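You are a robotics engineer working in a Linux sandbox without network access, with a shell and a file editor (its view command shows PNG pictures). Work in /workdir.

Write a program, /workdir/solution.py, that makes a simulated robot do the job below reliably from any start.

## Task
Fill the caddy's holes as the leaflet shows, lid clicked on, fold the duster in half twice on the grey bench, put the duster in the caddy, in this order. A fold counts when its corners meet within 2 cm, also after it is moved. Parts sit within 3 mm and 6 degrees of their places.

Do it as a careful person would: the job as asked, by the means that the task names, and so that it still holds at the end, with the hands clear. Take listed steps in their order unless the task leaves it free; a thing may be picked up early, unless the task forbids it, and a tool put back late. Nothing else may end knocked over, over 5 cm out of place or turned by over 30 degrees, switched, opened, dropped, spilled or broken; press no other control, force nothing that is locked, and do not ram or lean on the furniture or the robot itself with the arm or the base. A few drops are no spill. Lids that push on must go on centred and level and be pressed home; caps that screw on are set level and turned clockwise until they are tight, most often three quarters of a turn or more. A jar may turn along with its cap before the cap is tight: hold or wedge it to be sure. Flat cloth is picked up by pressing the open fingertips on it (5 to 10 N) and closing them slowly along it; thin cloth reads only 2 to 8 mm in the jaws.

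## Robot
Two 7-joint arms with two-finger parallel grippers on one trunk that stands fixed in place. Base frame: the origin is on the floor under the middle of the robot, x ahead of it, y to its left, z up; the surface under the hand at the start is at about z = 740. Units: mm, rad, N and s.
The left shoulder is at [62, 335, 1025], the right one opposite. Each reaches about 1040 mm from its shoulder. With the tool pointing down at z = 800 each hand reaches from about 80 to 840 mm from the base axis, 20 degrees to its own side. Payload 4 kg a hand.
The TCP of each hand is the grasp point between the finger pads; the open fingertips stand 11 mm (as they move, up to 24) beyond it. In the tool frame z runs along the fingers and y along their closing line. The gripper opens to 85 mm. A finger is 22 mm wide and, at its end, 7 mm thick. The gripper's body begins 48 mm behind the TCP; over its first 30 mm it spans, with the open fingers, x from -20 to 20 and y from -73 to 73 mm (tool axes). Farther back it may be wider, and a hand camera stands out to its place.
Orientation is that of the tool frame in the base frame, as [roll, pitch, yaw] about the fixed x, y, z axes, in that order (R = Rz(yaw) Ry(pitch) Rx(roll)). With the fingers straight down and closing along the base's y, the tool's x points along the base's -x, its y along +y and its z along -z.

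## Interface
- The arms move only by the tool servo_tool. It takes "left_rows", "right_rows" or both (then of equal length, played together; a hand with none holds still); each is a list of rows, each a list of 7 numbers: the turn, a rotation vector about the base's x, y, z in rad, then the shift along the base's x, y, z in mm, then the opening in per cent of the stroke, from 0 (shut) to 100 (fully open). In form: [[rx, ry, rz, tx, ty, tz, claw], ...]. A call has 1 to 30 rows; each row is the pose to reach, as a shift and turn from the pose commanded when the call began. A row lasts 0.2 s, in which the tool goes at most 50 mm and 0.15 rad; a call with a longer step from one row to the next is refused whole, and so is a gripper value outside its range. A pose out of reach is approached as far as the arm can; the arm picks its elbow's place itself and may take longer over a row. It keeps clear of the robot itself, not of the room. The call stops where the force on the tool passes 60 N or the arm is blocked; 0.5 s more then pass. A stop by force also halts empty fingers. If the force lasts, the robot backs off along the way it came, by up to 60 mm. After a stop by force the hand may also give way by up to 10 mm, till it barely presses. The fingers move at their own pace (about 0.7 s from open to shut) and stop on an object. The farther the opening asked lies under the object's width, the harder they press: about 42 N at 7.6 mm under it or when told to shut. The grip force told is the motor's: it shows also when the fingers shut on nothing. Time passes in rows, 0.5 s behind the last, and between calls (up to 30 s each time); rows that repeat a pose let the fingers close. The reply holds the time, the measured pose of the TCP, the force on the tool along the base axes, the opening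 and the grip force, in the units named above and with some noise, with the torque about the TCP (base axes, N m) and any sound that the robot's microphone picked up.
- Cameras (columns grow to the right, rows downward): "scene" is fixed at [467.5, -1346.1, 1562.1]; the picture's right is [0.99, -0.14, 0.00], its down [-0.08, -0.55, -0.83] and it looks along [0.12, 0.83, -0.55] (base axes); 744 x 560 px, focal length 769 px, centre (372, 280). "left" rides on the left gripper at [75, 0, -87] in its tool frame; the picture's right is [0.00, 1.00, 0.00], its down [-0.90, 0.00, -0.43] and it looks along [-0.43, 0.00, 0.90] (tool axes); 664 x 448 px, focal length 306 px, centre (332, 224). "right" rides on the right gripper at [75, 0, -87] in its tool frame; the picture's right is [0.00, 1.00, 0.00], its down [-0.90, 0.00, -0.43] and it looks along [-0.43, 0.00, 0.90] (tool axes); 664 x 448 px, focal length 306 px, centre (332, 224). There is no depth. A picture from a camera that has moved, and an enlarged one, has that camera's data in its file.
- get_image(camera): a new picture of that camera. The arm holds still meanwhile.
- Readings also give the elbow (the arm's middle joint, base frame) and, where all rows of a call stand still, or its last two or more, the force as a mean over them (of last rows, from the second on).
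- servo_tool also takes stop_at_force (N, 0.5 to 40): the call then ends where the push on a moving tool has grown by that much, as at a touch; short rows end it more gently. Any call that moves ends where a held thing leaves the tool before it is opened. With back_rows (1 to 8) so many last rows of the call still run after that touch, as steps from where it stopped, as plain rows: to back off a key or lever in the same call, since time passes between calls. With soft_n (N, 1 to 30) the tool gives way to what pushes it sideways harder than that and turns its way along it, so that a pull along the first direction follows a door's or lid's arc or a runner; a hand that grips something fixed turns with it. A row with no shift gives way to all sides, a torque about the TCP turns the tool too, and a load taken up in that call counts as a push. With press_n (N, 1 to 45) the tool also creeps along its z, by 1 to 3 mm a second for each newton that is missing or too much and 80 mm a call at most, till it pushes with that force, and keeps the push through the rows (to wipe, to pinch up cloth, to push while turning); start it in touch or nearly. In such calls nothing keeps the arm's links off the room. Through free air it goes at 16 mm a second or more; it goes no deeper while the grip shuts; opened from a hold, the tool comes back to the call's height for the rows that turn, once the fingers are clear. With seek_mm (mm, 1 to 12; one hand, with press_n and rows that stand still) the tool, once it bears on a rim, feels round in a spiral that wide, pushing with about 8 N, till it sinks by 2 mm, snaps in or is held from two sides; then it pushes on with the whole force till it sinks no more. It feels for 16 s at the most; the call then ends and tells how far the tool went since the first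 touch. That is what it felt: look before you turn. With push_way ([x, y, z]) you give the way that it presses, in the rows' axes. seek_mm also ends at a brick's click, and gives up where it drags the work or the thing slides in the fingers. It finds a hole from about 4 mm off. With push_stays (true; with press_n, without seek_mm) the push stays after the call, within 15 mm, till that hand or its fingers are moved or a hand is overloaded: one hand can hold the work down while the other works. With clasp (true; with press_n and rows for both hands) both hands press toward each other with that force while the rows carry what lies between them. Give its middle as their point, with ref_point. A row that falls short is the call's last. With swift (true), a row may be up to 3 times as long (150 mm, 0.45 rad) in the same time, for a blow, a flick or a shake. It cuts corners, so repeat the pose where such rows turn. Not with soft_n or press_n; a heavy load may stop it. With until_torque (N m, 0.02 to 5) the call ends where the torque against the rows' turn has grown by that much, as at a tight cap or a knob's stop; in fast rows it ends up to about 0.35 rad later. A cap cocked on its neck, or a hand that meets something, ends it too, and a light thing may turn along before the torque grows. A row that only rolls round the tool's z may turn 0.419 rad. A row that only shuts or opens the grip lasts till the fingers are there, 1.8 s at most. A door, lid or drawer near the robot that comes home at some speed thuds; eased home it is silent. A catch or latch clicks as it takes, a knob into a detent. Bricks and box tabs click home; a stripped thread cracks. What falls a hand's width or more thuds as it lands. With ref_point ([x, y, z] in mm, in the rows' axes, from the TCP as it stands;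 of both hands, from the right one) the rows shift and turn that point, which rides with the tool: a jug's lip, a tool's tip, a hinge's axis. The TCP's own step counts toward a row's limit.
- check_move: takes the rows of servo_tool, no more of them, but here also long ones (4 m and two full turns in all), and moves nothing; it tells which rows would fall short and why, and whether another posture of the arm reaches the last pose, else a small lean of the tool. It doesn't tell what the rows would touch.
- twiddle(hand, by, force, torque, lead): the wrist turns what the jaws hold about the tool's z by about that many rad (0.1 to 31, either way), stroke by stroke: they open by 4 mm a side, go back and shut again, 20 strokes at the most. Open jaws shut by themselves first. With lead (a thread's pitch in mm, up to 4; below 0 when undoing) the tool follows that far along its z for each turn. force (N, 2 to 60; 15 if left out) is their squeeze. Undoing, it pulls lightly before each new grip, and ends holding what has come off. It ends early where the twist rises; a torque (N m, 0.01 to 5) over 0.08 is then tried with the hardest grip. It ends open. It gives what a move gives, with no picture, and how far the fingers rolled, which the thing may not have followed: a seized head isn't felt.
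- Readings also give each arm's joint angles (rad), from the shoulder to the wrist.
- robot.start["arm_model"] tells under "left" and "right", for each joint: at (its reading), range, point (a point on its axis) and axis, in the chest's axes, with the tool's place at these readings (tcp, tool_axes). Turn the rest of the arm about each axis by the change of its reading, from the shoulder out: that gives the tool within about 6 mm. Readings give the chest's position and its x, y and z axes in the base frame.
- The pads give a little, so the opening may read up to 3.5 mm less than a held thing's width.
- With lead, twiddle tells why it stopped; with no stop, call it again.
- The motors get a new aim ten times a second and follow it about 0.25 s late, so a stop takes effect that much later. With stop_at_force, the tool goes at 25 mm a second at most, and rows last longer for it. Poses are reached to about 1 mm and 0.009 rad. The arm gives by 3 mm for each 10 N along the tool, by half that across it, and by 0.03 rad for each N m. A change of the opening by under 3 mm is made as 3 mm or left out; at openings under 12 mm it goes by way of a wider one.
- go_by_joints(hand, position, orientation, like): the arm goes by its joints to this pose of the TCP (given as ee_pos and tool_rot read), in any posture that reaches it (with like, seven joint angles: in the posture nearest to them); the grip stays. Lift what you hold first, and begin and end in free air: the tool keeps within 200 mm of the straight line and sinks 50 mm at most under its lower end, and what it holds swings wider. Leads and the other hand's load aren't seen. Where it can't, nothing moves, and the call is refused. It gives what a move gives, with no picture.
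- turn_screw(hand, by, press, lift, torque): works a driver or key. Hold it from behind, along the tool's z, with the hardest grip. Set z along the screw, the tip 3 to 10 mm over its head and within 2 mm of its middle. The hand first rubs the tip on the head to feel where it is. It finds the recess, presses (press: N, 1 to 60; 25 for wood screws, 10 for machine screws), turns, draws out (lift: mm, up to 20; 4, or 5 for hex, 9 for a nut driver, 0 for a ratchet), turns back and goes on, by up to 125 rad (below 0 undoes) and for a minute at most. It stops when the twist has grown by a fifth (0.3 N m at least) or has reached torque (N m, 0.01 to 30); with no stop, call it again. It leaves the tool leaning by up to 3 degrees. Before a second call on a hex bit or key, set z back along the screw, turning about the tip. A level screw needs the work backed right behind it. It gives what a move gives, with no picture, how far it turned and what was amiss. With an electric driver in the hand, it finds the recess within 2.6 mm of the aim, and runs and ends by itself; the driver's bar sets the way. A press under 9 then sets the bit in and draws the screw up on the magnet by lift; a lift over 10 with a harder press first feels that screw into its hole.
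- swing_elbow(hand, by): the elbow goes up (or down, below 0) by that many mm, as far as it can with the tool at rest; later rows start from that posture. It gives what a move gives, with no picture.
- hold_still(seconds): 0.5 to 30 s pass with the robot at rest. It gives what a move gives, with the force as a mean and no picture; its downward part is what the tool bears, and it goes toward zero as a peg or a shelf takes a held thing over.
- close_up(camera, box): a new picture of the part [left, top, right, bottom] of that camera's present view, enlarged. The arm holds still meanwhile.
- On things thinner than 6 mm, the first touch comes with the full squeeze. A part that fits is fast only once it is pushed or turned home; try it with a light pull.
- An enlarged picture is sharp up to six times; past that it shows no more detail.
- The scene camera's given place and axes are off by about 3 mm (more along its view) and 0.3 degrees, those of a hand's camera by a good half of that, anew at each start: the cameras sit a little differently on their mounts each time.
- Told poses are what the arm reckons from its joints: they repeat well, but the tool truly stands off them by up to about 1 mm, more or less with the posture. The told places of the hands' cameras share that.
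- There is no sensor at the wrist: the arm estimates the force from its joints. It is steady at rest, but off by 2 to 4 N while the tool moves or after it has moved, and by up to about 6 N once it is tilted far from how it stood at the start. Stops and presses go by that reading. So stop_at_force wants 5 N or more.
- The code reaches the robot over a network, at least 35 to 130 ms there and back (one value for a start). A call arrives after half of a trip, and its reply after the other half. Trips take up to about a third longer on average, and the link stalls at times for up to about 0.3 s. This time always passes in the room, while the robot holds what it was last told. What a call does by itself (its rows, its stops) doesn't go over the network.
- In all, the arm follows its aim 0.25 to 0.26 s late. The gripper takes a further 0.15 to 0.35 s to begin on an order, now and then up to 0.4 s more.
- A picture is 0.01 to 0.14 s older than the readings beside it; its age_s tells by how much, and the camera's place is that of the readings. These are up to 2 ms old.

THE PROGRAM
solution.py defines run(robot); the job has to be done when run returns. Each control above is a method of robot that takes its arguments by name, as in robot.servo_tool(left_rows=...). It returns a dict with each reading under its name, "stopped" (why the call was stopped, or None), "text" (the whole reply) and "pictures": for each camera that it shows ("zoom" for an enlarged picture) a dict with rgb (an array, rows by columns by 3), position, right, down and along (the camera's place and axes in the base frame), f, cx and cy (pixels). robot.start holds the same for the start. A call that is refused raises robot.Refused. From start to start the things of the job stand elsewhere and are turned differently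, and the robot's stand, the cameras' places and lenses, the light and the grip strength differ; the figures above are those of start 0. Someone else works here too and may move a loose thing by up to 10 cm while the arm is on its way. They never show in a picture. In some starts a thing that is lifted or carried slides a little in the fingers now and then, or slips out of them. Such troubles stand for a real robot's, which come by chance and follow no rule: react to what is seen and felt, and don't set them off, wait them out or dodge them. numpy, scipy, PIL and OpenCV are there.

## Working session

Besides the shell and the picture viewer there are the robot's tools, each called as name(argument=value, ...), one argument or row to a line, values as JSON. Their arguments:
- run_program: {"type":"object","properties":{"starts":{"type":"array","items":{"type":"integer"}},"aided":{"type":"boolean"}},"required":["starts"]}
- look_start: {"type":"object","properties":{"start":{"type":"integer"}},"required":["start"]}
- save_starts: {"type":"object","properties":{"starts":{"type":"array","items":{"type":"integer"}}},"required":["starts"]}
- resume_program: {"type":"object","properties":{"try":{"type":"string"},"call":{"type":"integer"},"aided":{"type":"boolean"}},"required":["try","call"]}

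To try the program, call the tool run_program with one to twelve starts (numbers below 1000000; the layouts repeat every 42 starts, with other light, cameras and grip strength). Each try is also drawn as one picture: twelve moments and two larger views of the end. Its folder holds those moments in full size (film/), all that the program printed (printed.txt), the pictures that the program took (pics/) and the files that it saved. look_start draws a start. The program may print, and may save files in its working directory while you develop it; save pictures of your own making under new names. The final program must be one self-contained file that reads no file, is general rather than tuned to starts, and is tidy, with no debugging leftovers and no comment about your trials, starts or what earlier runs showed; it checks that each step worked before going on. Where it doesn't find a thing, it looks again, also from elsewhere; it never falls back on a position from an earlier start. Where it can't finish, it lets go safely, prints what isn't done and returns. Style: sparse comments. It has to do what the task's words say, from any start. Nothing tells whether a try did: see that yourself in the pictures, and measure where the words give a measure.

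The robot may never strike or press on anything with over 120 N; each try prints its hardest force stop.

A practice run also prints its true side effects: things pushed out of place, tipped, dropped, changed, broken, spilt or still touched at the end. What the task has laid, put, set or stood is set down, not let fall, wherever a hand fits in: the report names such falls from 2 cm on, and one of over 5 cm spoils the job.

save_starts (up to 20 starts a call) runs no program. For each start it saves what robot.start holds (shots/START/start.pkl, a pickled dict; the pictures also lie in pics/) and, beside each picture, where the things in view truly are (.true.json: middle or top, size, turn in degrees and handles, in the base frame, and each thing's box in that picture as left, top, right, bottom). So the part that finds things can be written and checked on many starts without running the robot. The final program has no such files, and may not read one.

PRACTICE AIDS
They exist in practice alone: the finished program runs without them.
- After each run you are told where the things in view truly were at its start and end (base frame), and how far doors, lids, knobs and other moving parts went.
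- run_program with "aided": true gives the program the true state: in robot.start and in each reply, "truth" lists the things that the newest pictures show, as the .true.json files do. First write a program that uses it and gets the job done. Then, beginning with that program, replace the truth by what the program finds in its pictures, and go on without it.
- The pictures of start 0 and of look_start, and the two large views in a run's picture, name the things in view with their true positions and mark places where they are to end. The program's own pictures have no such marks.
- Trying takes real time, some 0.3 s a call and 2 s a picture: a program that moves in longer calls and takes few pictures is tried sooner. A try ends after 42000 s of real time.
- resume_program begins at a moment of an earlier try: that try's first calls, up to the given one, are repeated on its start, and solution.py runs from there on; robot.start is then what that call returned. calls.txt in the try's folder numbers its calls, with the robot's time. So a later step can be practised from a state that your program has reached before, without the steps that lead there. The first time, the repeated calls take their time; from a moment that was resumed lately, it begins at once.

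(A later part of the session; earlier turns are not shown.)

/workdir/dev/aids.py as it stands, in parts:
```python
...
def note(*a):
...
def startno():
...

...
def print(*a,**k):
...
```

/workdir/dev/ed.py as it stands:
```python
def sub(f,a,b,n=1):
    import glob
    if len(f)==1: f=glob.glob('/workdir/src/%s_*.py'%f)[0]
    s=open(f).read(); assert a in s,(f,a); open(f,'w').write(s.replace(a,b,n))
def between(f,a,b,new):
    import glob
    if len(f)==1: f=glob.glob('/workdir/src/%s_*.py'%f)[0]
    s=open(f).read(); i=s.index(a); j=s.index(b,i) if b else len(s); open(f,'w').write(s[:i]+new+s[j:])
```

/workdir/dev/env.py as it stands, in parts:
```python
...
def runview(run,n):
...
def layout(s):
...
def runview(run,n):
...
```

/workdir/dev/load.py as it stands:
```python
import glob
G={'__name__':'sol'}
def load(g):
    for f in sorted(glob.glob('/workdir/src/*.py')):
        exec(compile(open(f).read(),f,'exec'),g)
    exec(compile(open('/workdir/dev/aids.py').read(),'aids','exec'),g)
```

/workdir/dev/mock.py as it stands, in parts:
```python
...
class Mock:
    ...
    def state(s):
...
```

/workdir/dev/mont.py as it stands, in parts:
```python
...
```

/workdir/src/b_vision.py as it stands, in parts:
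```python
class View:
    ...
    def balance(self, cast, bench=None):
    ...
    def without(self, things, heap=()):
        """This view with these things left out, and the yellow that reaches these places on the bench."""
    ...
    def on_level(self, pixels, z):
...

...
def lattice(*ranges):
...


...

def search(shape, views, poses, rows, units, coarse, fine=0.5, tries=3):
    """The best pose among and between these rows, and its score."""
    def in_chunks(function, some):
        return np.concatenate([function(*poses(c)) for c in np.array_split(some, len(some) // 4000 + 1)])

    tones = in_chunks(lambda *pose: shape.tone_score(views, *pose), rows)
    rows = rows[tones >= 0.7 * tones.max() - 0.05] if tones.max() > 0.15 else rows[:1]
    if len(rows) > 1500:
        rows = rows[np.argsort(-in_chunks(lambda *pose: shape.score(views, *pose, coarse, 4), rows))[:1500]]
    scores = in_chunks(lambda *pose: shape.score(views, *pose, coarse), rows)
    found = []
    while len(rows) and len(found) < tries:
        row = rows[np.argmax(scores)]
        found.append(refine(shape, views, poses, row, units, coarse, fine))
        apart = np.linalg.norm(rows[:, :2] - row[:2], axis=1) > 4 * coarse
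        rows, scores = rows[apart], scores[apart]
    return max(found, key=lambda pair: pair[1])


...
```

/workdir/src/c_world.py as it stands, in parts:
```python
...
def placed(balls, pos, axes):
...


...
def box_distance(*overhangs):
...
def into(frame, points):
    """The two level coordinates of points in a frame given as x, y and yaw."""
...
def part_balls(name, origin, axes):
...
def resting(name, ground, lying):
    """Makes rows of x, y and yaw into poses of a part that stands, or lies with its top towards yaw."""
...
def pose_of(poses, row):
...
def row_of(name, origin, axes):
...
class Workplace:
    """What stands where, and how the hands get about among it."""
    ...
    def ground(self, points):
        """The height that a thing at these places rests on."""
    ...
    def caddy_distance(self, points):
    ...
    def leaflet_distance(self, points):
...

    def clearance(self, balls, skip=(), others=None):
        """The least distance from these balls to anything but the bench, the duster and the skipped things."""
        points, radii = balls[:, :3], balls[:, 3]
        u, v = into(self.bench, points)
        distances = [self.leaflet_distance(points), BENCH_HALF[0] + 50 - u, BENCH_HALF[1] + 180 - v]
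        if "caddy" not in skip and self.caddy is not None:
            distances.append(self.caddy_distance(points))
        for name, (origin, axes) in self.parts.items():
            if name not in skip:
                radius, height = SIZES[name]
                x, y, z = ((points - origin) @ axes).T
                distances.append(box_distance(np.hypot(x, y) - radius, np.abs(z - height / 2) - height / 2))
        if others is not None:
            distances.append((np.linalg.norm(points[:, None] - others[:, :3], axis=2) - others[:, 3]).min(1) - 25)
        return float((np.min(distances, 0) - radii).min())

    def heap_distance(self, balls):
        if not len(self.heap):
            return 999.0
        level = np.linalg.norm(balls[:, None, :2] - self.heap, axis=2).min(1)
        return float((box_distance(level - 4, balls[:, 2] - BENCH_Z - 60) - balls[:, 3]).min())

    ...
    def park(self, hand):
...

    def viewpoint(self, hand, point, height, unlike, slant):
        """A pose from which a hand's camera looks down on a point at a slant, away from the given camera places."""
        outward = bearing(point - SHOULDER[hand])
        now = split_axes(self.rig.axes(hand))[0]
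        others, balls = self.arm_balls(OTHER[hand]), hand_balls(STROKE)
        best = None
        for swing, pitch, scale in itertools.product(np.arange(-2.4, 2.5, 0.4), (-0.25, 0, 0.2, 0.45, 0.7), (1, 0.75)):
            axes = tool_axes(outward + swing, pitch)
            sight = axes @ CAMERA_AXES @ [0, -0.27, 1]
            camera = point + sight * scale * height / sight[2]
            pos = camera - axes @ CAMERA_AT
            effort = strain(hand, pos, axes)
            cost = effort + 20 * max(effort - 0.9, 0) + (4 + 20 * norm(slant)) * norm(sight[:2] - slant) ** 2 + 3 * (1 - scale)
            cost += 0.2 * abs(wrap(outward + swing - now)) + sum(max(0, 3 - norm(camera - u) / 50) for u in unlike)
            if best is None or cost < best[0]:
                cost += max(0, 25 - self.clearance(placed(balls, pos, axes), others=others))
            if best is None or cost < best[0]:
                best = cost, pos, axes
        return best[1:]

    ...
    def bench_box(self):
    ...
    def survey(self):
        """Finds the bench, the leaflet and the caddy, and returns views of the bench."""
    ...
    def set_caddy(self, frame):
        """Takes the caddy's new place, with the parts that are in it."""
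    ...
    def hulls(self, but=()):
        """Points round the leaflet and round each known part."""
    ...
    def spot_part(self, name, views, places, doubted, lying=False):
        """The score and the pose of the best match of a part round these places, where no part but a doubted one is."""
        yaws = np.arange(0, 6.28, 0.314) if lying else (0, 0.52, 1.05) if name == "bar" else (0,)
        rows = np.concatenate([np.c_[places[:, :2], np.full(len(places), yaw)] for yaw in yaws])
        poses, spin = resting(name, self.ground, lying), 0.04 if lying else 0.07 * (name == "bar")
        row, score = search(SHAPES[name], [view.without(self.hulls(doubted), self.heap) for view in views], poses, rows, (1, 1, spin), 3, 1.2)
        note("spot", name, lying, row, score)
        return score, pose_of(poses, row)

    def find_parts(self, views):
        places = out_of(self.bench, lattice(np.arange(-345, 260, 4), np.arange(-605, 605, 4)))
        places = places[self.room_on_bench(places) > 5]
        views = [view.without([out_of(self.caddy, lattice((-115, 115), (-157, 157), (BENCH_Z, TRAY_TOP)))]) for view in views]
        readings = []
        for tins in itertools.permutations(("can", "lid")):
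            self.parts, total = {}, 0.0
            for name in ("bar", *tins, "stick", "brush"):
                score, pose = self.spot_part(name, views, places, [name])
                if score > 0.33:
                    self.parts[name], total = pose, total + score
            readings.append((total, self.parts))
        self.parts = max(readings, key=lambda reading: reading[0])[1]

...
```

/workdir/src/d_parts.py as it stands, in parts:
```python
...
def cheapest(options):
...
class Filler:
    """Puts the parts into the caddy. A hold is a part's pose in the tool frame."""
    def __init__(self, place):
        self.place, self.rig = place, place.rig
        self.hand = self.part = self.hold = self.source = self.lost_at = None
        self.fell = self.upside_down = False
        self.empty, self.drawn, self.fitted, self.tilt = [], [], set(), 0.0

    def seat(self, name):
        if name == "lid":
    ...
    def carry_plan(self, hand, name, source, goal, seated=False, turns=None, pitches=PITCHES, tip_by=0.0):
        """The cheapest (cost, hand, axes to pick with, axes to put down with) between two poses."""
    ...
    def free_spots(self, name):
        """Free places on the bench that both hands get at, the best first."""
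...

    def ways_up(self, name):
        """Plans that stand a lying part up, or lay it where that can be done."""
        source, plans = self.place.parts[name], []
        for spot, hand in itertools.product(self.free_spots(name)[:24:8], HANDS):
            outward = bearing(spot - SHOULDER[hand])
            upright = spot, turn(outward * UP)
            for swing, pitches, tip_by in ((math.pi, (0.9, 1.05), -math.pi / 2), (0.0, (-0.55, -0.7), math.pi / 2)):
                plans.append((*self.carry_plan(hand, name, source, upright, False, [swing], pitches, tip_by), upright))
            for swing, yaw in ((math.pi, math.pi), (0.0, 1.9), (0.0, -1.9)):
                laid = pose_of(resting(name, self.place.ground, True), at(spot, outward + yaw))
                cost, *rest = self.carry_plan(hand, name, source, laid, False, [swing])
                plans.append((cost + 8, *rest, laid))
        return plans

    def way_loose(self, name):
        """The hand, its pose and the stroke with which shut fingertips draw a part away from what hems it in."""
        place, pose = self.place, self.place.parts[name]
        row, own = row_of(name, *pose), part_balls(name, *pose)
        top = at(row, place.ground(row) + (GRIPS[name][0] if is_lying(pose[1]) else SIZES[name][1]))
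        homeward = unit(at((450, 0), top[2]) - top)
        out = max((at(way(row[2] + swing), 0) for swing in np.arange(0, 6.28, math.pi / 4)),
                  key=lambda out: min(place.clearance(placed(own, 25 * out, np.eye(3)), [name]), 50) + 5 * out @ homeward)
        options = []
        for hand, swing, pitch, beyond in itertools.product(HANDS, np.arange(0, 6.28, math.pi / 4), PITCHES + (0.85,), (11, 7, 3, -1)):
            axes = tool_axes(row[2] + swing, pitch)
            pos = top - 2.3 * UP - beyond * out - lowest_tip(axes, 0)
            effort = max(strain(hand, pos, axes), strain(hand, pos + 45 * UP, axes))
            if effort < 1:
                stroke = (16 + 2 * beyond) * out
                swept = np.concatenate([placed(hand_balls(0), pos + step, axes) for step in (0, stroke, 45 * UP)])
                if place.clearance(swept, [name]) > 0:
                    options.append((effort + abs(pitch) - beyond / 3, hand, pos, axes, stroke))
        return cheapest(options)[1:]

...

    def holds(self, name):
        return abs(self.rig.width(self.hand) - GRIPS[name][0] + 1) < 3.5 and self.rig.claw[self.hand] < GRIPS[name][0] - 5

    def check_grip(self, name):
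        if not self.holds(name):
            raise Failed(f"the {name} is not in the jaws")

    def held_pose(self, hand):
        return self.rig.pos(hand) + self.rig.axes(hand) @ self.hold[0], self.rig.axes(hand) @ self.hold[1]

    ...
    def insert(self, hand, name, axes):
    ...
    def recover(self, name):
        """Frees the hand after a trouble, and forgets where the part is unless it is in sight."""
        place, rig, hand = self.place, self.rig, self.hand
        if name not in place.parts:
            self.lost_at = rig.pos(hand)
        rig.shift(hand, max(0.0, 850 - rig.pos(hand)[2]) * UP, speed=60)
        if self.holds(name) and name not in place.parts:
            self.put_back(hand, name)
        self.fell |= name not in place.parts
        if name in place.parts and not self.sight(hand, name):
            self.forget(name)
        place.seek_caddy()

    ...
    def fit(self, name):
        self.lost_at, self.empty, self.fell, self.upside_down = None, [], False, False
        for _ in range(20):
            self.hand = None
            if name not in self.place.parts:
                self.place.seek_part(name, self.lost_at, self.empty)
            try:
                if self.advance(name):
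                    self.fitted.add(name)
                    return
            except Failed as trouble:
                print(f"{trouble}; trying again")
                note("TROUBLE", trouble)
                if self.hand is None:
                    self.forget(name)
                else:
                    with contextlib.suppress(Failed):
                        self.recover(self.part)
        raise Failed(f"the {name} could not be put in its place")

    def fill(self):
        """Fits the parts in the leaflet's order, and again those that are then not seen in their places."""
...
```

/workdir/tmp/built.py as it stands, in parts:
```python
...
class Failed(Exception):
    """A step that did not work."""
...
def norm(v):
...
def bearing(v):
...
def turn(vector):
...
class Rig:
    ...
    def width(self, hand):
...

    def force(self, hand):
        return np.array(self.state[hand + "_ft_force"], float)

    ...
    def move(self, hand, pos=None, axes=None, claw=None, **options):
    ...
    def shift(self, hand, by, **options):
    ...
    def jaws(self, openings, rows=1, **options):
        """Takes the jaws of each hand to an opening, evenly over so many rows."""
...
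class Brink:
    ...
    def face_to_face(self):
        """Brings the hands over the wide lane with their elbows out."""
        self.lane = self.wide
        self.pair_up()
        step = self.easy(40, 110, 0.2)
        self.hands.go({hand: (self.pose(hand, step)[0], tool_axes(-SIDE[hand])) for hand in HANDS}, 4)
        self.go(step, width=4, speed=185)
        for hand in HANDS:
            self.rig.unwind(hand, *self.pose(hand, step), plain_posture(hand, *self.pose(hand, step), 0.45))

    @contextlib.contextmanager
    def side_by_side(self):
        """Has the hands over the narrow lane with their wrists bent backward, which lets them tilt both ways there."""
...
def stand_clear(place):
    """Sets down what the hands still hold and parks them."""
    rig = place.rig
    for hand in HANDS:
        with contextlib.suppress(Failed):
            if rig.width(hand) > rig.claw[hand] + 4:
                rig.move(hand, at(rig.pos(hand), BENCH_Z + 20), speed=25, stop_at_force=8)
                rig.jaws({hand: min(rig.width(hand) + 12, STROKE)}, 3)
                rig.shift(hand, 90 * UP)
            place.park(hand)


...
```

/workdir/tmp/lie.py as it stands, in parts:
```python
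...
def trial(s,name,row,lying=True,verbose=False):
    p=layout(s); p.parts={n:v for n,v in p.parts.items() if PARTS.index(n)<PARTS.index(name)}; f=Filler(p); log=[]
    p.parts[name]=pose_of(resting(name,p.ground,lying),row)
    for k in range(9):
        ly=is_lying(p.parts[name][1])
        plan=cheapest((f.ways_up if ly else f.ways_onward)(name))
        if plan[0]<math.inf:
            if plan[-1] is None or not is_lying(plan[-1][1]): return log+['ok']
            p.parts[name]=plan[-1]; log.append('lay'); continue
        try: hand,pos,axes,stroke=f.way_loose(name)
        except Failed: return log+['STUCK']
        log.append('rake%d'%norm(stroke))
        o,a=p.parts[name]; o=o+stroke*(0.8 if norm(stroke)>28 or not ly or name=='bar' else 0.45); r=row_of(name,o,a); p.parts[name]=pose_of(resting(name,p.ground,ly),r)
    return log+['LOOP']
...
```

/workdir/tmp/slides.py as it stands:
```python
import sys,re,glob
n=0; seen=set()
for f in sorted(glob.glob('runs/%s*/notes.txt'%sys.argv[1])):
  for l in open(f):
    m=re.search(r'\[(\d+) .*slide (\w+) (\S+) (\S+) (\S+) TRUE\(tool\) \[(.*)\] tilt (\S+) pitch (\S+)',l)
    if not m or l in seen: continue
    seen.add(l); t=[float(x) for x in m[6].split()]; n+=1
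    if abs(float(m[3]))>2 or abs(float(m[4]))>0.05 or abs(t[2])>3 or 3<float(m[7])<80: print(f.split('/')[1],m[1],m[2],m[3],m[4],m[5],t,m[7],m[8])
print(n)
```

```bash
cd /workdir && python3 tmp/slides.py '0[0-7]' | tail -40; grep -h -A3 "slide .* [1-9][0-9]\.00 " runs/0[6-9]*/notes.txt | cut -c1-130 | awk '!s[$0]++' | head -60
```

```text
0
[59 t96] slide stick 23.00 0.52 TRUE(tool) [ 0.7  0.1 22.8] tilt 1 pitch 0.0
[60 t96] block stick [-0.05 -0.14 -0.47  0.05] 0.70 [0.7]
[63 t100] entry stick [ 0.01  0.17 -7.  ] [ 0.6 -3.5  2.2]
[64 t101] home stick [0.21 0.07 0.1 ] [ 1.4 -2.1  2.3]
--
[434 t684] slide stick 10.00 0.40 TRUE(tool) [-4.5 -0.  15.1] tilt 1 pitch -0.0
[436 t685] block stick [ 0.09  0.   -0.32 -0.98] 0.72 [0.72]
[440 t691] entry stick [ 3.06 -1.08  5.  ] [ 1.3  1.8 20.5]
[442 t708]   >> the right tool went since the first touch: [-1.8, -2.8, -16.4] | stopped in row 4 (right hand): it sank and bears 
[102 t161] slide brush 42.00 0.26 TRUE(tool) [-33.1  -0.7  43.6] tilt 15 pitch 0.4
[104 t163] block brush [-0.19  0.33  0.05 -0.89] 0.69 [0.69]
[106 t167] TROUBLE the brush met something on its way down
[109 t173] slide brush -1.00 0.20 TRUE(tool) [-16.1  -0.9   4.3] tilt 15 pitch 0.4
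[274 t435] slide stick 10.00 0.43 TRUE(tool) [-5.  -0.9 16.2] tilt 1 pitch 0.0
[276 t436] block stick [-0.75  0.66 -0.21  0.56] 0.71 [0.71]
[280 t442] entry stick [3.9  0.16 5.1 ] [-0.2 -0.5 18. ]
[282 t451]   >> the right tool went since the first touch: [3.4, -0.9, -15.2] | stopped in row 4 (right hand): it sank and bears a
[192 t326] slide stick 10.00 0.44 TRUE(tool) [-4.5 -0.5 15.7] tilt 1 pitch -0.0
[194 t326] block stick [-0.38  0.33 -0.05 -2.25] 0.69 [0.7]
[198 t332] entry stick [-0.53  0.42  0.1 ] [-6.4 -0.3 27. ]
[200 t340]   >> the right tool went since the first touch: [-0.1, 5.0, -16.0] | stopped in row 4 (right hand): it sank and bears a
[84 t151] slide bar 34.00 0.54 TRUE(tool) [-2.7  0.5 28.9] tilt 15 pitch 0.4
[86 t152] block bar [ 1.12  0.19  0.   -1.36] 0.65 [0.65]
[90 t158] entry bar [-0.4   0.27 -5.81] [0.1 1.3 0.7]
[91 t159] home bar [-0.2   0.37  9.79] [-5.1  0.3 12.2]
[126 t216] slide brush 10.00 0.35 TRUE(tool) [-0.4 -0.4 -0.2] tilt 0 pitch 0.2
[128 t216] block brush [ 0.23  0.23  0.04 -0.75] 0.75 [0.75]
[132 t222] entry brush [ 0.02  0.31 -6.1 ] [-0.1  0.9  1.4]
[133 t223] home brush [ 0.22  0.01 -0.6 ] [1.  1.5 0.7]
[90 t151] slide stick 14.00 0.52 TRUE(tool) [ 1.4  0.7 20.8] tilt 1 pitch 0.0
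[92 t152] block stick [ 0.75 -0.56 -0.07 -0.47] 0.73 [0.73]
[96 t158] entry stick [ 0.72 -0.28  6.  ] [-6.3 -0.9 26.1]
[98 t166]   >> the right tool went since the first touch: [-4.2, 1.5, -15.3] | stopped in row 4 (right hand): it sank and bears ag
[124 t216] slide brush 21.00 0.30 TRUE(tool) [ 2.7  0.  -2.2] tilt 19 pitch 0.0
[126 t218] block brush [ 0.05 -0.23 -0.03 -1.31] 0.70 [0.7]
[130 t224] entry brush [ 0.    0.45 -5.9 ] [ 2.  -0.5 -0.8]
[131 t225] home brush [0.3  0.55 0.3 ] [ 1.9  0.7 -0.8]
[114 t191] slide brush 25.00 -0.44 0.53 TRUE(tool) [-0.4 -0.3 34.7] tilt 1 pitch 0.0
[116 t194] block brush [  1.55   2.91  -0.12 -15.28] 0.66 [0.66]
[116 t194] TROUBLE the caddy is not where it was
[118 t198] ROUTE fault left 0 51.76 [437.9 451.4 843.4] [-0.21  0.94 -0.15  0.97 -0.34  1.26  1.7 ]
[107 t200] slide bar 31.00 0.00 0.67 TRUE(tool) [-3.6  0.4 27.6] tilt 1 pitch 0.2
[109 t202] block bar [ 3.8   4.41 -5.45  1.27] 0.15 [0.2]
[109 t202] TROUBLE the caddy is not where it was
[112 t210] slide bar 2.00 0.00 0.65 TRUE(tool) [ 1.7 -0.8  1.4] tilt 2 pitch 0.2
```

```bash
cd /workdir && python3 - <<'E'
import sys; sys.path.insert(0,'dev')
from ed import *
between('c','    def clearance(self','    def heap_distance','''    def distances(self, points, skip=()):
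        """How far these points are from anything but the bench, the duster and the skipped things."""
        u, v = into(self.bench, points)
        distances = [self.leaflet_distance(points), BENCH_HALF[0] + 50 - u, BENCH_HALF[1] + 180 - v]
        if "caddy" not in skip and self.caddy is not None:
            distances.append(self.caddy_distance(points))
        for name, (origin, axes) in self.parts.items():
            if name not in skip:
                radius, height = SIZES[name]
                x, y, z = ((points - origin) @ axes).T
                distances.append(box_distance(np.hypot(x, y) - radius, np.abs(z - height / 2) - height / 2))
        return np.min(distances, 0)

    def clearance(self, balls, skip=(), others=None):
        """The least of those distances for these balls, also from other balls."""
        points = balls[:, :3]
        distances = self.distances(points, skip)
        if others is not None:
            distances = np.minimum(distances, (np.linalg.norm(points[:, None] - others[:, :3], axis=2) - others[:, 3]).min(1) - 25)
        return float((distances - balls[:, 3]).min())

''')
sub('c','''        rows = np.concatenate([np.c_[places[:, :2], np.full(len(places), yaw)] for yaw in yaws])
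''','''        places = places[self.distances(np.c_[places[:, :2], self.ground(places) + 10], doubted) > 0]
        rows = np.concatenate([np.c_[places[:, :2], np.full(len(places), yaw)] for yaw in yaws])
''')
sub('c','''        note("spot", name, lying, row, score)
        return score, pose_of(poses, row)
''','''        pose = pose_of(poses, row)
        overlap = -self.clearance(part_balls(name, *pose), doubted)
        note("spot", name, lying, row, score, overlap)
        return score * (1 if overlap < 10 else 0.7), pose
''')
sub('c','''    def viewpoint(self''','''    def unload(self, hand):
        """Lowers what a hand holds till it touches, and lets go of it there."""
        rig = self.rig
        if rig.is_loaded(hand):
            rig.move(hand, at(rig.pos(hand), BENCH_Z + 20), speed=25, stop_at_force=8)
            rig.jaws({hand: min(rig.width(hand) + 12, STROKE)}, 3)
            rig.shift(hand, 90 * UP)

    def viewpoint(self''')
sub('a','''    def force(self, hand):''','''    def is_loaded(self, hand):
        return self.width(hand) > self.claw[hand] + 4

    def force(self, hand):''')
between('i','    rig = place.rig\n','\n\ndef run','''    for hand in HANDS:
        with contextlib.suppress(Failed):
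            place.unload(hand)
            place.park(hand)
''')
between('d','    def holds(self','    def held_pose','''    def check_grip(self, name):
        if not self.rig.is_loaded(self.hand) or self.rig.width(self.hand) > GRIPS[name][0] + (6 if name == "brush" else 2.5):
            raise Failed(f"the {name} is not in the jaws")

''')
sub('d','''                self.lost_at = None
                return
''','''                self.lost_at = None
                return
        self.lost_at = self.rig.pos(hand)
        self.place.unload(hand)
''')
sub('d','''            self.lost_at = rig.pos(hand)
        rig.shift(hand, max(0.0, 850 - rig.pos(hand)[2]) * UP, speed=60)
        if self.holds(name) and name not in place.parts:
''','''            self.lost_at = rig.pos(hand)
        elif rig.is_loaded(hand):
            rig.jaws({hand: min(rig.width(hand) + 10, STROKE)}, 3)
        rig.shift(hand, max(0.0, 850 - rig.pos(hand)[2]) * UP, speed=60)
        if rig.is_loaded(hand):
''')
E
grep -n "holds(" src/*.py; cat > tmp/lie3.py <<'E'
import sys; sys.path.insert(0,'dev')
from env import *
for run,ns,name in (('094_start36',(124,126),'brush'),('094_start36',(128,130),'brush'),('097_start236',(163,165),'brush'),('097_start236',(195,197),'brush'),('097_start236',(199,201),'brush')):
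    s=int(run.split('start')[1]); p=layout(s); del p.parts[name]
    if s==236: p.set_caddy(np.array([666.4,-550.4,float([l for l in open(f'runs/{run}/notes.txt') if 'block bar' in l] and -0.03)]))
    views=[runview(run,n) for n in ns]
    for v in views: v.balance(v.cast,p.bench_box())
    t=[t for t in views[-1].state['truth'] if t['name']=='dabbing brush'][0]; print(run,t['centre'],[ (t['centre'],t.get('turn')) for t in views[-1].state['truth'] if 'caddy' in t['name']],p.caddy)
    places=at(views[0].on_level([332,140],750),755)+lattice(np.arange(-220,221,4),np.arange(-240,241,4),[0])
    for lying in (False,True): p.spot_part(name,views,places,[name],lying)
E
python3 tmp/lie3.py
```

```text
Traceback (most recent call last):
  File "/workdir/tmp/lie3.py", line 8, in <module>
    t=[t for t in views[-1].state['truth'] if t['name']=='dabbing brush'][0]; print(run,t['centre'],[ (t['centre'],t.get('turn')) for t in views[-1].state['truth'] if 'caddy' in t['name']],p.caddy)
                                                                                                       ~^^^^^^^^^^
KeyError: 'centre'
```

```bash
cd /workdir && sed -i "s/\[ (t\['centre'\],t.get('turn')) for t/[t.get('turn') for t/" tmp/lie3.py && sed -i "s/    if s==236: p.set_caddy.*/    if s==236: p.set_caddy(np.array([666.4,-550.4,0])); p.set_caddy(refine(caddy_shape(),[runview(run,161)],standing(),p.caddy,(1,1,.008),4,1.5)[0])/" tmp/lie3.py && python3 tmp/lie3.py
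```

```text
094_start36 [786.0, 375.0, 751.0] [None, None] [602.  183.   -4.6]
spot brush False [691.  181.2   0. ] 0.18 -0.00
spot brush True [789.7 374.4   1.9] 0.41 8.85
094_start36 [786.0, 375.0, 751.0] [None, None] [602.  183.   -4.6]
spot brush False [691.  179.5   0. ] 0.17 -0.00
spot brush True [717.5 131.9   3.4] 0.40 26.66
097_start236 [708.0, -571.0, 757.0] [None, None] [ 666.4 -550.4   -0. ]
spot brush False [ 637.9 -626.1    0. ] 0.24 6.39
spot brush True [ 879.8 -787.3    2.1] 0.55 -91.59
097_start236 [708.0, -571.0, 757.0] [None, None] [ 666.4 -550.4   -0. ]
spot brush False [ 889.4 -801.3    0. ] 0.30 -135.67
spot brush True [ 706.9 -569.6    6. ] 0.53 -21.27
097_start236 [708.0, -571.0, 757.0] [None, None] [ 666.4 -550.4   -0. ]
spot brush False [ 894.3 -804.1    0. ] 0.26 -141.23
spot brush True [ 707.1 -569.3    6. ] 0.53 -21.01
```

```bash
cd /workdir && python3 - <<'E'
import sys; sys.path.insert(0,'dev')
from ed import *
sub('c','''        places = places[self.distances(np.c_[places[:, :2], self.ground(places) + 10], doubted) > 0]
        rows = np.concatenate([np.c_[places[:, :2], np.full(len(places), yaw)] for yaw in yaws])
''','''        middles, rows = np.c_[places[:, :2], self.ground(places) + 10], np.zeros((0, 3))
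        for yaw in yaws:
            reach = at(lying * SIZES[name][1] / 4 * way(yaw), 0)
            free = np.minimum(self.distances(middles + reach, doubted), self.distances(middles - reach, doubted)) > -5
            rows = np.r_[rows, middles[free] * [1, 1, 0] + yaw * UP]
''')
sub('c','overlap < 10','overlap < 14')
between('d','    def ways_up','    def way_loose','''    def ways_upright(self, name, source, spots):
        plans = []
        for spot, hand in itertools.product(spots, HANDS):
            upright = spot, turn(bearing(spot - SHOULDER[hand]) * UP)
            for swing, pitches, tip_by in ((math.pi, (0.9, 1.05), -math.pi / 2), (0.0, (-0.55, -0.7), math.pi / 2)):
                plans.append((*self.carry_plan(hand, name, source, upright, False, [swing], pitches, tip_by), upright))
        return plans

    def ways_up(self, name):
        """Plans that stand a lying part up, or else lay it where that can be done."""
        source, spots = self.place.parts[name], self.free_spots(name)
        spots = np.r_[spots[:24:8], spots[40:160:40]]
        plans = self.ways_upright(name, source, spots[:3])
        if cheapest(plans)[0] > 9:
            plans += self.ways_upright(name, source, spots[3:])
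            for spot, hand, (swing, yaw) in itertools.product(spots, HANDS, ((math.pi, math.pi), (0.0, 1.9), (0.0, -1.9))):
                laid = pose_of(resting(name, self.place.ground, True), at(spot, bearing(spot - SHOULDER[hand]) + yaw))
                cost, *rest = self.carry_plan(hand, name, source, laid, False, [swing])
                if cost < math.inf:
                    plans.append((cost + 6 + cheapest(self.ways_upright(name, laid, spots[:1]))[0], *rest, laid))
        return plans

''')
sub('d','[name]), 50) + 5 * out','[name]), 40) + 8 * out')
E
python3 tmp/lie3.py | grep -v False; time python3 tmp/lie.py 1 400 > tmp/o.txt; grep -c ok tmp/o.txt; grep "LOOP\|STUCK" tmp/o.txt
```

```text
094_start36 [786.0, 375.0, 751.0] [None, None] [602.  183.   -4.6]
spot brush True [717.2 132.6   3.4] 0.39 26.06
094_start36 [786.0, 375.0, 751.0] [None, None] [602.  183.   -4.6]
spot brush True [717.5 132.1   3.4] 0.40 26.47
097_start236 [708.0, -571.0, 757.0] [None, None] [ 666.4 -550.4   -0. ]
spot brush True [ 879.8 -787.3    2.1] 0.55 -91.59
097_start236 [708.0, -571.0, 757.0] [None, None] [ 666.4 -550.4   -0. ]
spot brush True [ 706.9 -569.6    6. ] 0.53 -21.27
097_start236 [708.0, -571.0, 757.0] [None, None] [ 666.4 -550.4   -0. ]
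spot brush True [ 707.1 -569.3    6. ] 0.53 -21.01
399
(36, 'brush', (718, 126.4, 3.3)) ['STUCK']
6 brush True [ 756.  -523.4    1.6] caddy 8 ['rake38', 'rake38', 'rake38', 'rake38', 'rake38', 'rake38', 'rake38', 'rake38', 'rake38', 'LOOP']
11 bar True [ 795.  -473.2    4.5] caddy 11 ['rake38', 'rake38', 'rake38', 'rake38', 'rake38', 'rake38', 'rake38', 'rake38', 'rake38', 'LOOP']
41 brush True [ 787.1 -450.7    1.6] caddy 6 ['rake38', 'rake38', 'rake38', 'rake38', 'rake38', 'rake38', 'rake38', 'rake38', 'rake38', 'LOOP']
41 stick True [ 787.4 -513.8    4.1] caddy 3 ['rake38', 'rake38', 'rake38', 'rake38', 'rake38', 'rake38', 'rake38', 'rake38', 'rake38', 'LOOP']
real	1m14.413s
user	1m14.482s
sys	0m0.112s
```

```bash
cd /workdir && python3 - <<'E'
import sys; sys.path.insert(0,'dev')
from ed import *
sub('b','''def search(shape, views, poses, rows, units, coarse, fine=0.5, tries=3):
    """The best pose among and between these rows, and its score."""''','''def search(shape, views, poses, rows, units, coarse, fine=0.5, tries=3, trust=lambda row: 1):
    """The best pose among and between these rows, and its score, weighted by the trust in it."""''')
sub('b','''    return max(found, key=lambda pair: pair[1])''','''    return max(((row, score * trust(row)) for row, score in found), key=lambda pair: pair[1])''')
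between('c','        row, score = search(SHAPES[name], [view.without','    def find_parts','''        views = [view.without(self.hulls(doubted), self.heap) for view in views]

        def trust(row):
            return 1 if self.clearance(part_balls(name, *pose_of(poses, row)), doubted) > -14 else 0.6

        row, score = search(SHAPES[name], views, poses, rows, (1, 1, spin), 3, 1.2, 3 + 3 * lying, trust)
        note("spot", name, lying, row, score)
        return score, pose_of(poses, row)

''')
between('d','        out = max((at(way(row[2] + swing), 0)','        options = []','''
        def gain(out):
            tried = sum(max(0, 10 - norm((top + 25 * out)[:2] - spot) / 4) for spot in self.drawn)
            return min(place.clearance(placed(own, 25 * out, np.eye(3)), [name]), 40) + 8 * out @ homeward - tried

        out = max((at(way(row[2] + swing), 0) for swing in np.arange(0, 6.28, math.pi / 4)), key=gain)
''')
sub('d','for _ in range(20):','for _ in range(30):')
sub('tmp/lie.py',"        log.append('rake","        f.drawn.append(row_of(name,*p.parts[name])[:2]); log.append('rake")
sub('tmp/lie.py',"range(9)","range(20)")
E
python3 tmp/lie3.py | grep -v False; time python3 tmp/lie.py 1 400 > tmp/o.txt; grep -c ok tmp/o.txt; grep "LOOP\|STUCK" tmp/o.txt; grep -c "rake.*rake.*rake.*rake.*rake" tmp/o.txt
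```

```text
094_start36 [786.0, 375.0, 751.0] [None, None] [602.  183.   -4.6]
spot brush True [789.7 374.4   1.9] 0.41
094_start36 [786.0, 375.0, 751.0] [None, None] [602.  183.   -4.6]
spot brush True [789.3 374.1   1.9] 0.36
097_start236 [708.0, -571.0, 757.0] [None, None] [ 666.4 -550.4   -0. ]
spot brush True [ 879.8 -787.3    2.1] 0.55
097_start236 [708.0, -571.0, 757.0] [None, None] [ 666.4 -550.4   -0. ]
spot brush True [ 706.9 -569.6    6. ] 0.53
097_start236 [708.0, -571.0, 757.0] [None, None] [ 666.4 -550.4   -0. ]
spot brush True [ 707.1 -569.3    6. ] 0.53
402
(36, 'brush', (718, 126.4, 3.3)) ['STUCK']
41 brush True [ 787.1 -450.7    1.6] caddy 6 ['rake38', 'rake38', 'rake38', 'rake38', 'rake38', 'rake38', 'rake38', 'rake38', 'rake38', 'rake38', 'rake38', 'rake38', 'rake38', 'rake38', 'rake38', 'rake22', 'rake38', 'rake38', 'rake38', 'rake38', 'LOOP']
5
real	1m18.086s
user	1m18.137s
sys	0m0.103s
```

```bash
cd /workdir && python3 - <<'E'
import sys; sys.path.insert(0,'dev')
from ed import *
sub('c','''        poses, spin = resting(name, self.ground, lying), 0.04 if lying''','''        if not len(rows):
            raise Failed(f"there is no room for the {name} here")
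        poses, spin = resting(name, self.ground, lying), 0.04 if lying''')
E
cat > tmp/stub_lost.py <<'E'
import os; os.environ['OPENBLAS_NUM_THREADS']='1'
import sys; sys.path.insert(0,'/workdir/dev')
import load; load.load(globals())
def run(robot):
    robot.start['pictures']={h:robot.get_image(camera=h)['pictures'][h] for h in HANDS}
    place=Workplace(Rig(robot)); place.extra=None
    place.find_parts(place.survey())
    f=Filler(place); name={25:'stick',101:'stick'}.get(startno(),'brush')
    place.parts.pop(name,None)
    for n in PARTS[:PARTS.index(name)]: place.parts[n]=f.seat(n); f.fitted.add(n)
    f.fill()
    for h in HANDS: place.park(h)
    print(len(f.fitted))
E
cp tmp/stub_lost.py solution.py
```

```text
(no output)
```

resume_program(
  try="096_start25",
  call=97,
  aided=true,
)

```text
start 25: the program ran to its end; ended at 411 s after 140 calls; force stops 0; side effects: none; picture: runs/098_start25/film.png
truly, at the start (base frame, mm): wooden caddy middle [655.0, -485.0, 757.0], turned 136.0 degrees; blue polish can middle [566.0, -110.0, 761.0], turned 46.0 degrees; white lime stick middle [713.0, -191.0, 768.0], turned 63.0 degrees; red rouge bar middle [514.0, 14.0, 771.0], turned 76.0 degrees; dabbing brush middle [473.0, -47.0, 781.0], turned -176.0 degrees; can lid middle [588.0, 99.0, 745.0], turned -58.0 degrees; duster middle [746.0, 137.0, 759.0], its own corners [[777.0, 211.0, 741.0], [755.0, 137.0, 741.0], [721.0, -10.0, 741.0], [651.0, 141.0, 743.0]], 26% lying open; grey bench top [775.0, -180.0, 740.0], turned -90.0 degrees; caddy top [626.0, -515.0, 746.0], turned 136.0 degrees
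truly, at the end (base frame, mm): wooden caddy middle [655.0, -485.0, 757.0], turned 136.0 degrees; blue polish can middle [787.0, -456.0, 767.0], turned 12.0 degrees; white lime stick middle [740.0, -410.0, 774.0], turned -86.0 degrees; red rouge bar middle [704.0, -374.0, 777.0], turned -44.0 degrees; dabbing brush middle [670.0, -341.0, 787.0], turned 111.0 degrees; can lid middle [787.0, -456.0, 786.0], turned -148.0 degrees; duster middle [746.0, 137.0, 759.0], its own corners [[777.0, 211.0, 741.0], [755.0, 137.0, 741.0], [721.0, -10.0, 741.0], [651.0, 141.0, 743.0]], 26% lying open; grey bench top [775.0, -180.0, 740.0], turned -90.0 degrees; caddy top [626.0, -515.0, 746.0], turned 136.0 degrees
5
```

resume_program(
  try="097_start236",
  call=165,
  aided=true,
)

```text
start 236: the program ran to its end; ended at 685 s after 210 calls; force stops 0; side effects: none; picture: runs/099_start236/film.png
truly, at the start (base frame, mm): wooden caddy middle [656.0, -497.0, 757.0], turned -2.0 degrees; blue polish can middle [482.0, 422.0, 761.0], turned -179.0 degrees; white lime stick middle [414.0, 66.0, 768.0], turned 133.0 degrees; red rouge bar middle [525.0, 193.0, 771.0], turned -103.0 degrees; dabbing brush middle [629.0, -212.0, 781.0], turned -138.0 degrees; can lid middle [573.0, -86.0, 745.0], turned 132.0 degrees; duster middle [642.0, 245.0, 762.0], its own corners [[668.0, 331.0, 741.0], [650.0, 245.0, 741.0], [655.0, 102.0, 741.0], [587.0, 260.0, 768.0]], 24% lying open; grey bench top [725.0, -130.0, 740.0], turned -90.0 degrees; caddy top [658.0, -455.0, 746.0], turned -2.0 degrees; leaflet middle [858.0, -71.0, 873.0], turned -72.0 degrees
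truly, at the end (base frame, mm): wooden caddy middle [666.0, -551.0, 757.0], turned -2.0 degrees; blue polish can middle [588.0, -661.0, 767.0], turned 66.0 degrees; white lime stick middle [655.0, -663.0, 774.0], turned 86.0 degrees; red rouge bar middle [706.0, -666.0, 777.0], turned -91.0 degrees; dabbing brush middle [753.0, -667.0, 787.0], turned -31.0 degrees; can lid middle [588.0, -661.0, 786.0], turned 98.0 degrees; duster middle [642.0, 245.0, 762.0], its own corners [[668.0, 331.0, 741.0], [650.0, 245.0, 741.0], [655.0, 102.0, 741.0], [587.0, 259.0, 769.0]], 24% lying open; grey bench top [725.0, -130.0, 740.0], turned -90.0 degrees; caddy top [668.0, -509.0, 746.0], turned -2.0 degrees
5
```

resume_program(
  try="094_start36",
  call=126,
  aided=true,
)

```text
start 36: the program ran to its end; ended at 473 s after 160 calls; force stops 0; side effects: none; picture: runs/100_start36/film.png
truly, at the start (base frame, mm): wooden caddy middle [602.0, 183.0, 757.0], turned 97.0 degrees; blue polish can middle [483.0, 890.0, 761.0], turned 72.0 degrees; white lime stick middle [364.0, 531.0, 768.0], turned 57.0 degrees; red rouge bar middle [418.0, 550.0, 771.0], turned 159.0 degrees; dabbing brush middle [444.0, 453.0, 781.0], turned 71.0 degrees; can lid middle [380.0, 361.0, 745.0], turned -123.0 degrees; duster middle [615.0, 596.0, 761.0], its own corners [[632.0, 700.0, 741.0], [619.0, 618.0, 740.0], [566.0, 457.0, 741.0], [653.0, 569.0, 744.0]], 20% lying open; grey bench top [675.0, 320.0, 740.0], turned -90.0 degrees; caddy top [560.0, 178.0, 746.0], turned 97.0 degrees
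truly, at the end (base frame, mm): wooden caddy middle [602.0, 183.0, 757.0], turned 97.0 degrees; blue polish can middle [723.0, 122.0, 767.0], turned -12.0 degrees; white lime stick middle [715.0, 187.0, 774.0], turned -54.0 degrees; red rouge bar middle [710.0, 239.0, 777.0], turned 7.0 degrees; dabbing brush middle [704.0, 285.0, 788.0], turned -97.0 degrees; can lid middle [723.0, 122.0, 786.0], turned -76.0 degrees; duster middle [615.0, 597.0, 761.0], its own corners [[632.0, 700.0, 741.0], [619.0, 618.0, 741.0], [566.0, 457.0, 741.0], [654.0, 567.0, 743.0]], 20% lying open; grey bench top [675.0, 320.0, 740.0], turned -90.0 degrees; caddy top [560.0, 178.0, 746.0], turned 97.0 degrees; brass pill box middle [485.0, -740.0, 751.0], turned -90.0 degrees; brown mailer left inner wall middle [473.0, -833.0, 741.0], turned to 0.0 degrees (shut 90.0, open 0.0)
truly, parts that move: brown mailer left inner wall turns from 90 (shut) to 0 (open) degrees: 0 at the start, 0 to 0 on the way, 0 at the end; brown mailer left wall top turns from 90 (shut) to 0 (open) degrees: 0 at the start, 0 to 0 on the way, 0 at the end; brown mailer left front ear turns from 90 (shut) to 0 (open) degrees: -0 at the start, -0 to -0 on the way, -0 at the end; brown mailer left outer wall turns from 90 (shut) to 0 (open) degrees: -0 at the start, -0 to -0 on the way, -0 at the end
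5
```

```bash
cd /workdir && for r in 098_start25 099_start236 100_start36; do echo $r; grep "TROUBLE\|rake\|True \[\|>>\|ROUTE\|slide" runs/$r/notes.txt | cut -c1-150; done
```

```text
098_start25
[14 t186] spot stick True [479.8  13.4   0.3] 0.30
[18 t194] spot stick True [442.9 -44.6   5.9] 0.18
[22 t202] spot stick True [ 713.1 -781.6   -0. ] 0.25
[26 t214] spot stick True [ 833.4 -286.5    5.1] 0.67
[33 t230] rake stick [ 837.  -287.7  787.9] [-35.5  13.7   0. ] [1.54 0.58 3.59] [ 0.9 -0.4  4.2]
[39 t240] spot stick True [ 805.8 -271.6    5.1] 0.69
[45 t251] rake stick [ 813.2 -276.8  789. ] [-35.6  13.4   0. ] [0.32 0.24 2.07] [ 0.8  1.4 -0.7]
[51 t260] spot stick True [ 760.3 -245.6    1.8] 0.74
[57 t269] rake stick [ 767.1 -250.1  789. ] [-31.6  21.1   0. ] [ 0.4  -0.1   2.87] [0.1 1.1 2.1]
[63 t279] spot stick True [ 752.3 -225.1    1.7] 0.69
[73 t302] slide stick 0.00 0.00 0.47 TRUE(tool) [0.4 0.  0.8] tilt 179 pitch -0.5
[86 t335] slide stick 1.00 0.00 0.41 TRUE(tool) [0.3 0.2 0.9] tilt 180 pitch 0.2
[104 t363] slide bar 0.00 0.00 0.68 TRUE(tool) [ 0.   0.2 -0.4] tilt 0 pitch 0.0
[122 t391] slide brush 1.00 0.04 0.45 TRUE(tool) [0.2 0.3 0.7] tilt 0 pitch -0.0
099_start236
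[14 t323] spot brush True [363.5  48.9   4.7] 0.15
[18 t328] spot brush True [589.9 223.3   1.2] 0.39
[21 t335] TROUBLE the brush is not where it was
[28 t343] TROUBLE the brush is not where it was
[36 t352] spot brush True [638.4 291.1   4.2] 0.22
[40 t360] spot brush True [362.8  43.7   4.6] 0.15
[44 t364] spot brush True [649.3 312.8   2.4] 0.44
[47 t373] TROUBLE the brush is not where it was
[55 t382] spot brush True [592.3 222.9   1.1] 0.31
[59 t390] spot brush True [361.8  34.2   4.6] 0.15
[63 t395] spot brush True [649.6 312.7   2.4] 0.33
[67 t401] spot brush True [ 706.3 -570.     6. ] 0.66
[76 t422]   >> heard: thud | stopped in row 16 (right hand): the held thing left the tool; the commanded pose is now the measured one
[76 t422] TROUBLE the load left the fingers
[83 t432] spot brush True [ 653.4 -257.5    5.8] 0.36
[92 t449] slide brush -2.00 0.00 0.53 TRUE(tool) [-1.4 -0.6 -0.5] tilt 89 pitch 0.0
[105 t477] slide brush -2.00 0.04 0.43 TRUE(tool) [-0.1  0.5 -1.2] tilt 1 pitch 0.9
[117 t505]   >> stopped in row 15 (right hand): the held thing left the tool; the commanded pose is now the measured one
[117 t505] TROUBLE the load left the fingers
[118 t506]   >> heard: thud
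[124 t515] spot brush True [ 450.1 -372.9    3.3] 0.41
[132 t530] slide brush 0.00 -0.04 0.54 TRUE(tool) [ 1.4  0.2 -1.1] tilt 89 pitch 0.0
[146 t563] slide brush 0.00 0.04 0.39 TRUE(tool) [-0.8  0.5 -1.1] tilt 1 pitch 0.9
[158 t593]   >> heard: thud | stopped in row 22 (right hand): the held thing left the tool; the commanded pose is now the measured one
[158 t593] TROUBLE the load left the fingers
[165 t601] spot brush True [ 470.4 -476.1    4.2] 0.47
[175 t624] slide brush -2.00 0.00 0.47 TRUE(tool) [ 0.7 -0.7 -0.9] tilt 1 pitch 0.9
[191 t662] slide brush -2.00 0.00 0.41 TRUE(tool) [ 0.  -0.   0.4] tilt 0 pitch 0.4
100_start36
[22 t246] spot brush True [675.9 264.    4.8] 0.29
[26 t255] spot brush True [622.9 646.3   2.7] 0.37
[29 t260] TROUBLE the brush is not where it was
[37 t272] spot brush True [630.6 594.8   3. ] 0.27
[41 t277] spot brush True [683.5 168.7   4.9] 0.30
[45 t285] spot brush True [609.  520.    2.8] 0.31
[49 t293] spot brush True [691.2  80.1   0.3] 0.26
[53 t300] spot brush True [789.9 375.1   2. ] 0.35
[61 t316] rake brush [789.7 381.3 781.9] [-36.4 -10.9   0. ] [1.63 0.25 2.29] [ 0.8 -0.7  1.5]
[67 t325] spot brush True [719.8 150.6   3.4] 0.38
[70 t328] TROUBLE no hand can take the brush
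[74 t332] spot brush True [719.2 177.7   3.2] 0.40
[77 t335] TROUBLE no hand can take the brush
[81 t338] spot brush True [632.2 580.3   0.1] 0.44
[83 t343] TROUBLE the brush is not where it was
[91 t351] spot brush True [627.7 180.5  -0.1] 0.40
[93 t356] TROUBLE the brush is not where it was
[101 t363] spot brush True [713.  226.8   3.2] 0.25
[105 t370] spot brush True [451.2 164.1   4.8] 0.16
[109 t377] spot brush True [618.  674.4   2.6] 0.28
[113 t385] spot brush True [687.9  78.8   0.3] 0.26
[117 t391] spot brush True [770.  367.1   1.9] 0.36
[128 t422] slide brush 1.00 0.00 0.42 TRUE(tool) [-1.1  0.2 -1.2] tilt 1 pitch 0.9
[141 t450] slide brush -2.00 0.04 0.47 TRUE(tool) [ 0.4 -0.3 -1.2] tilt 1 pitch 0.0
```

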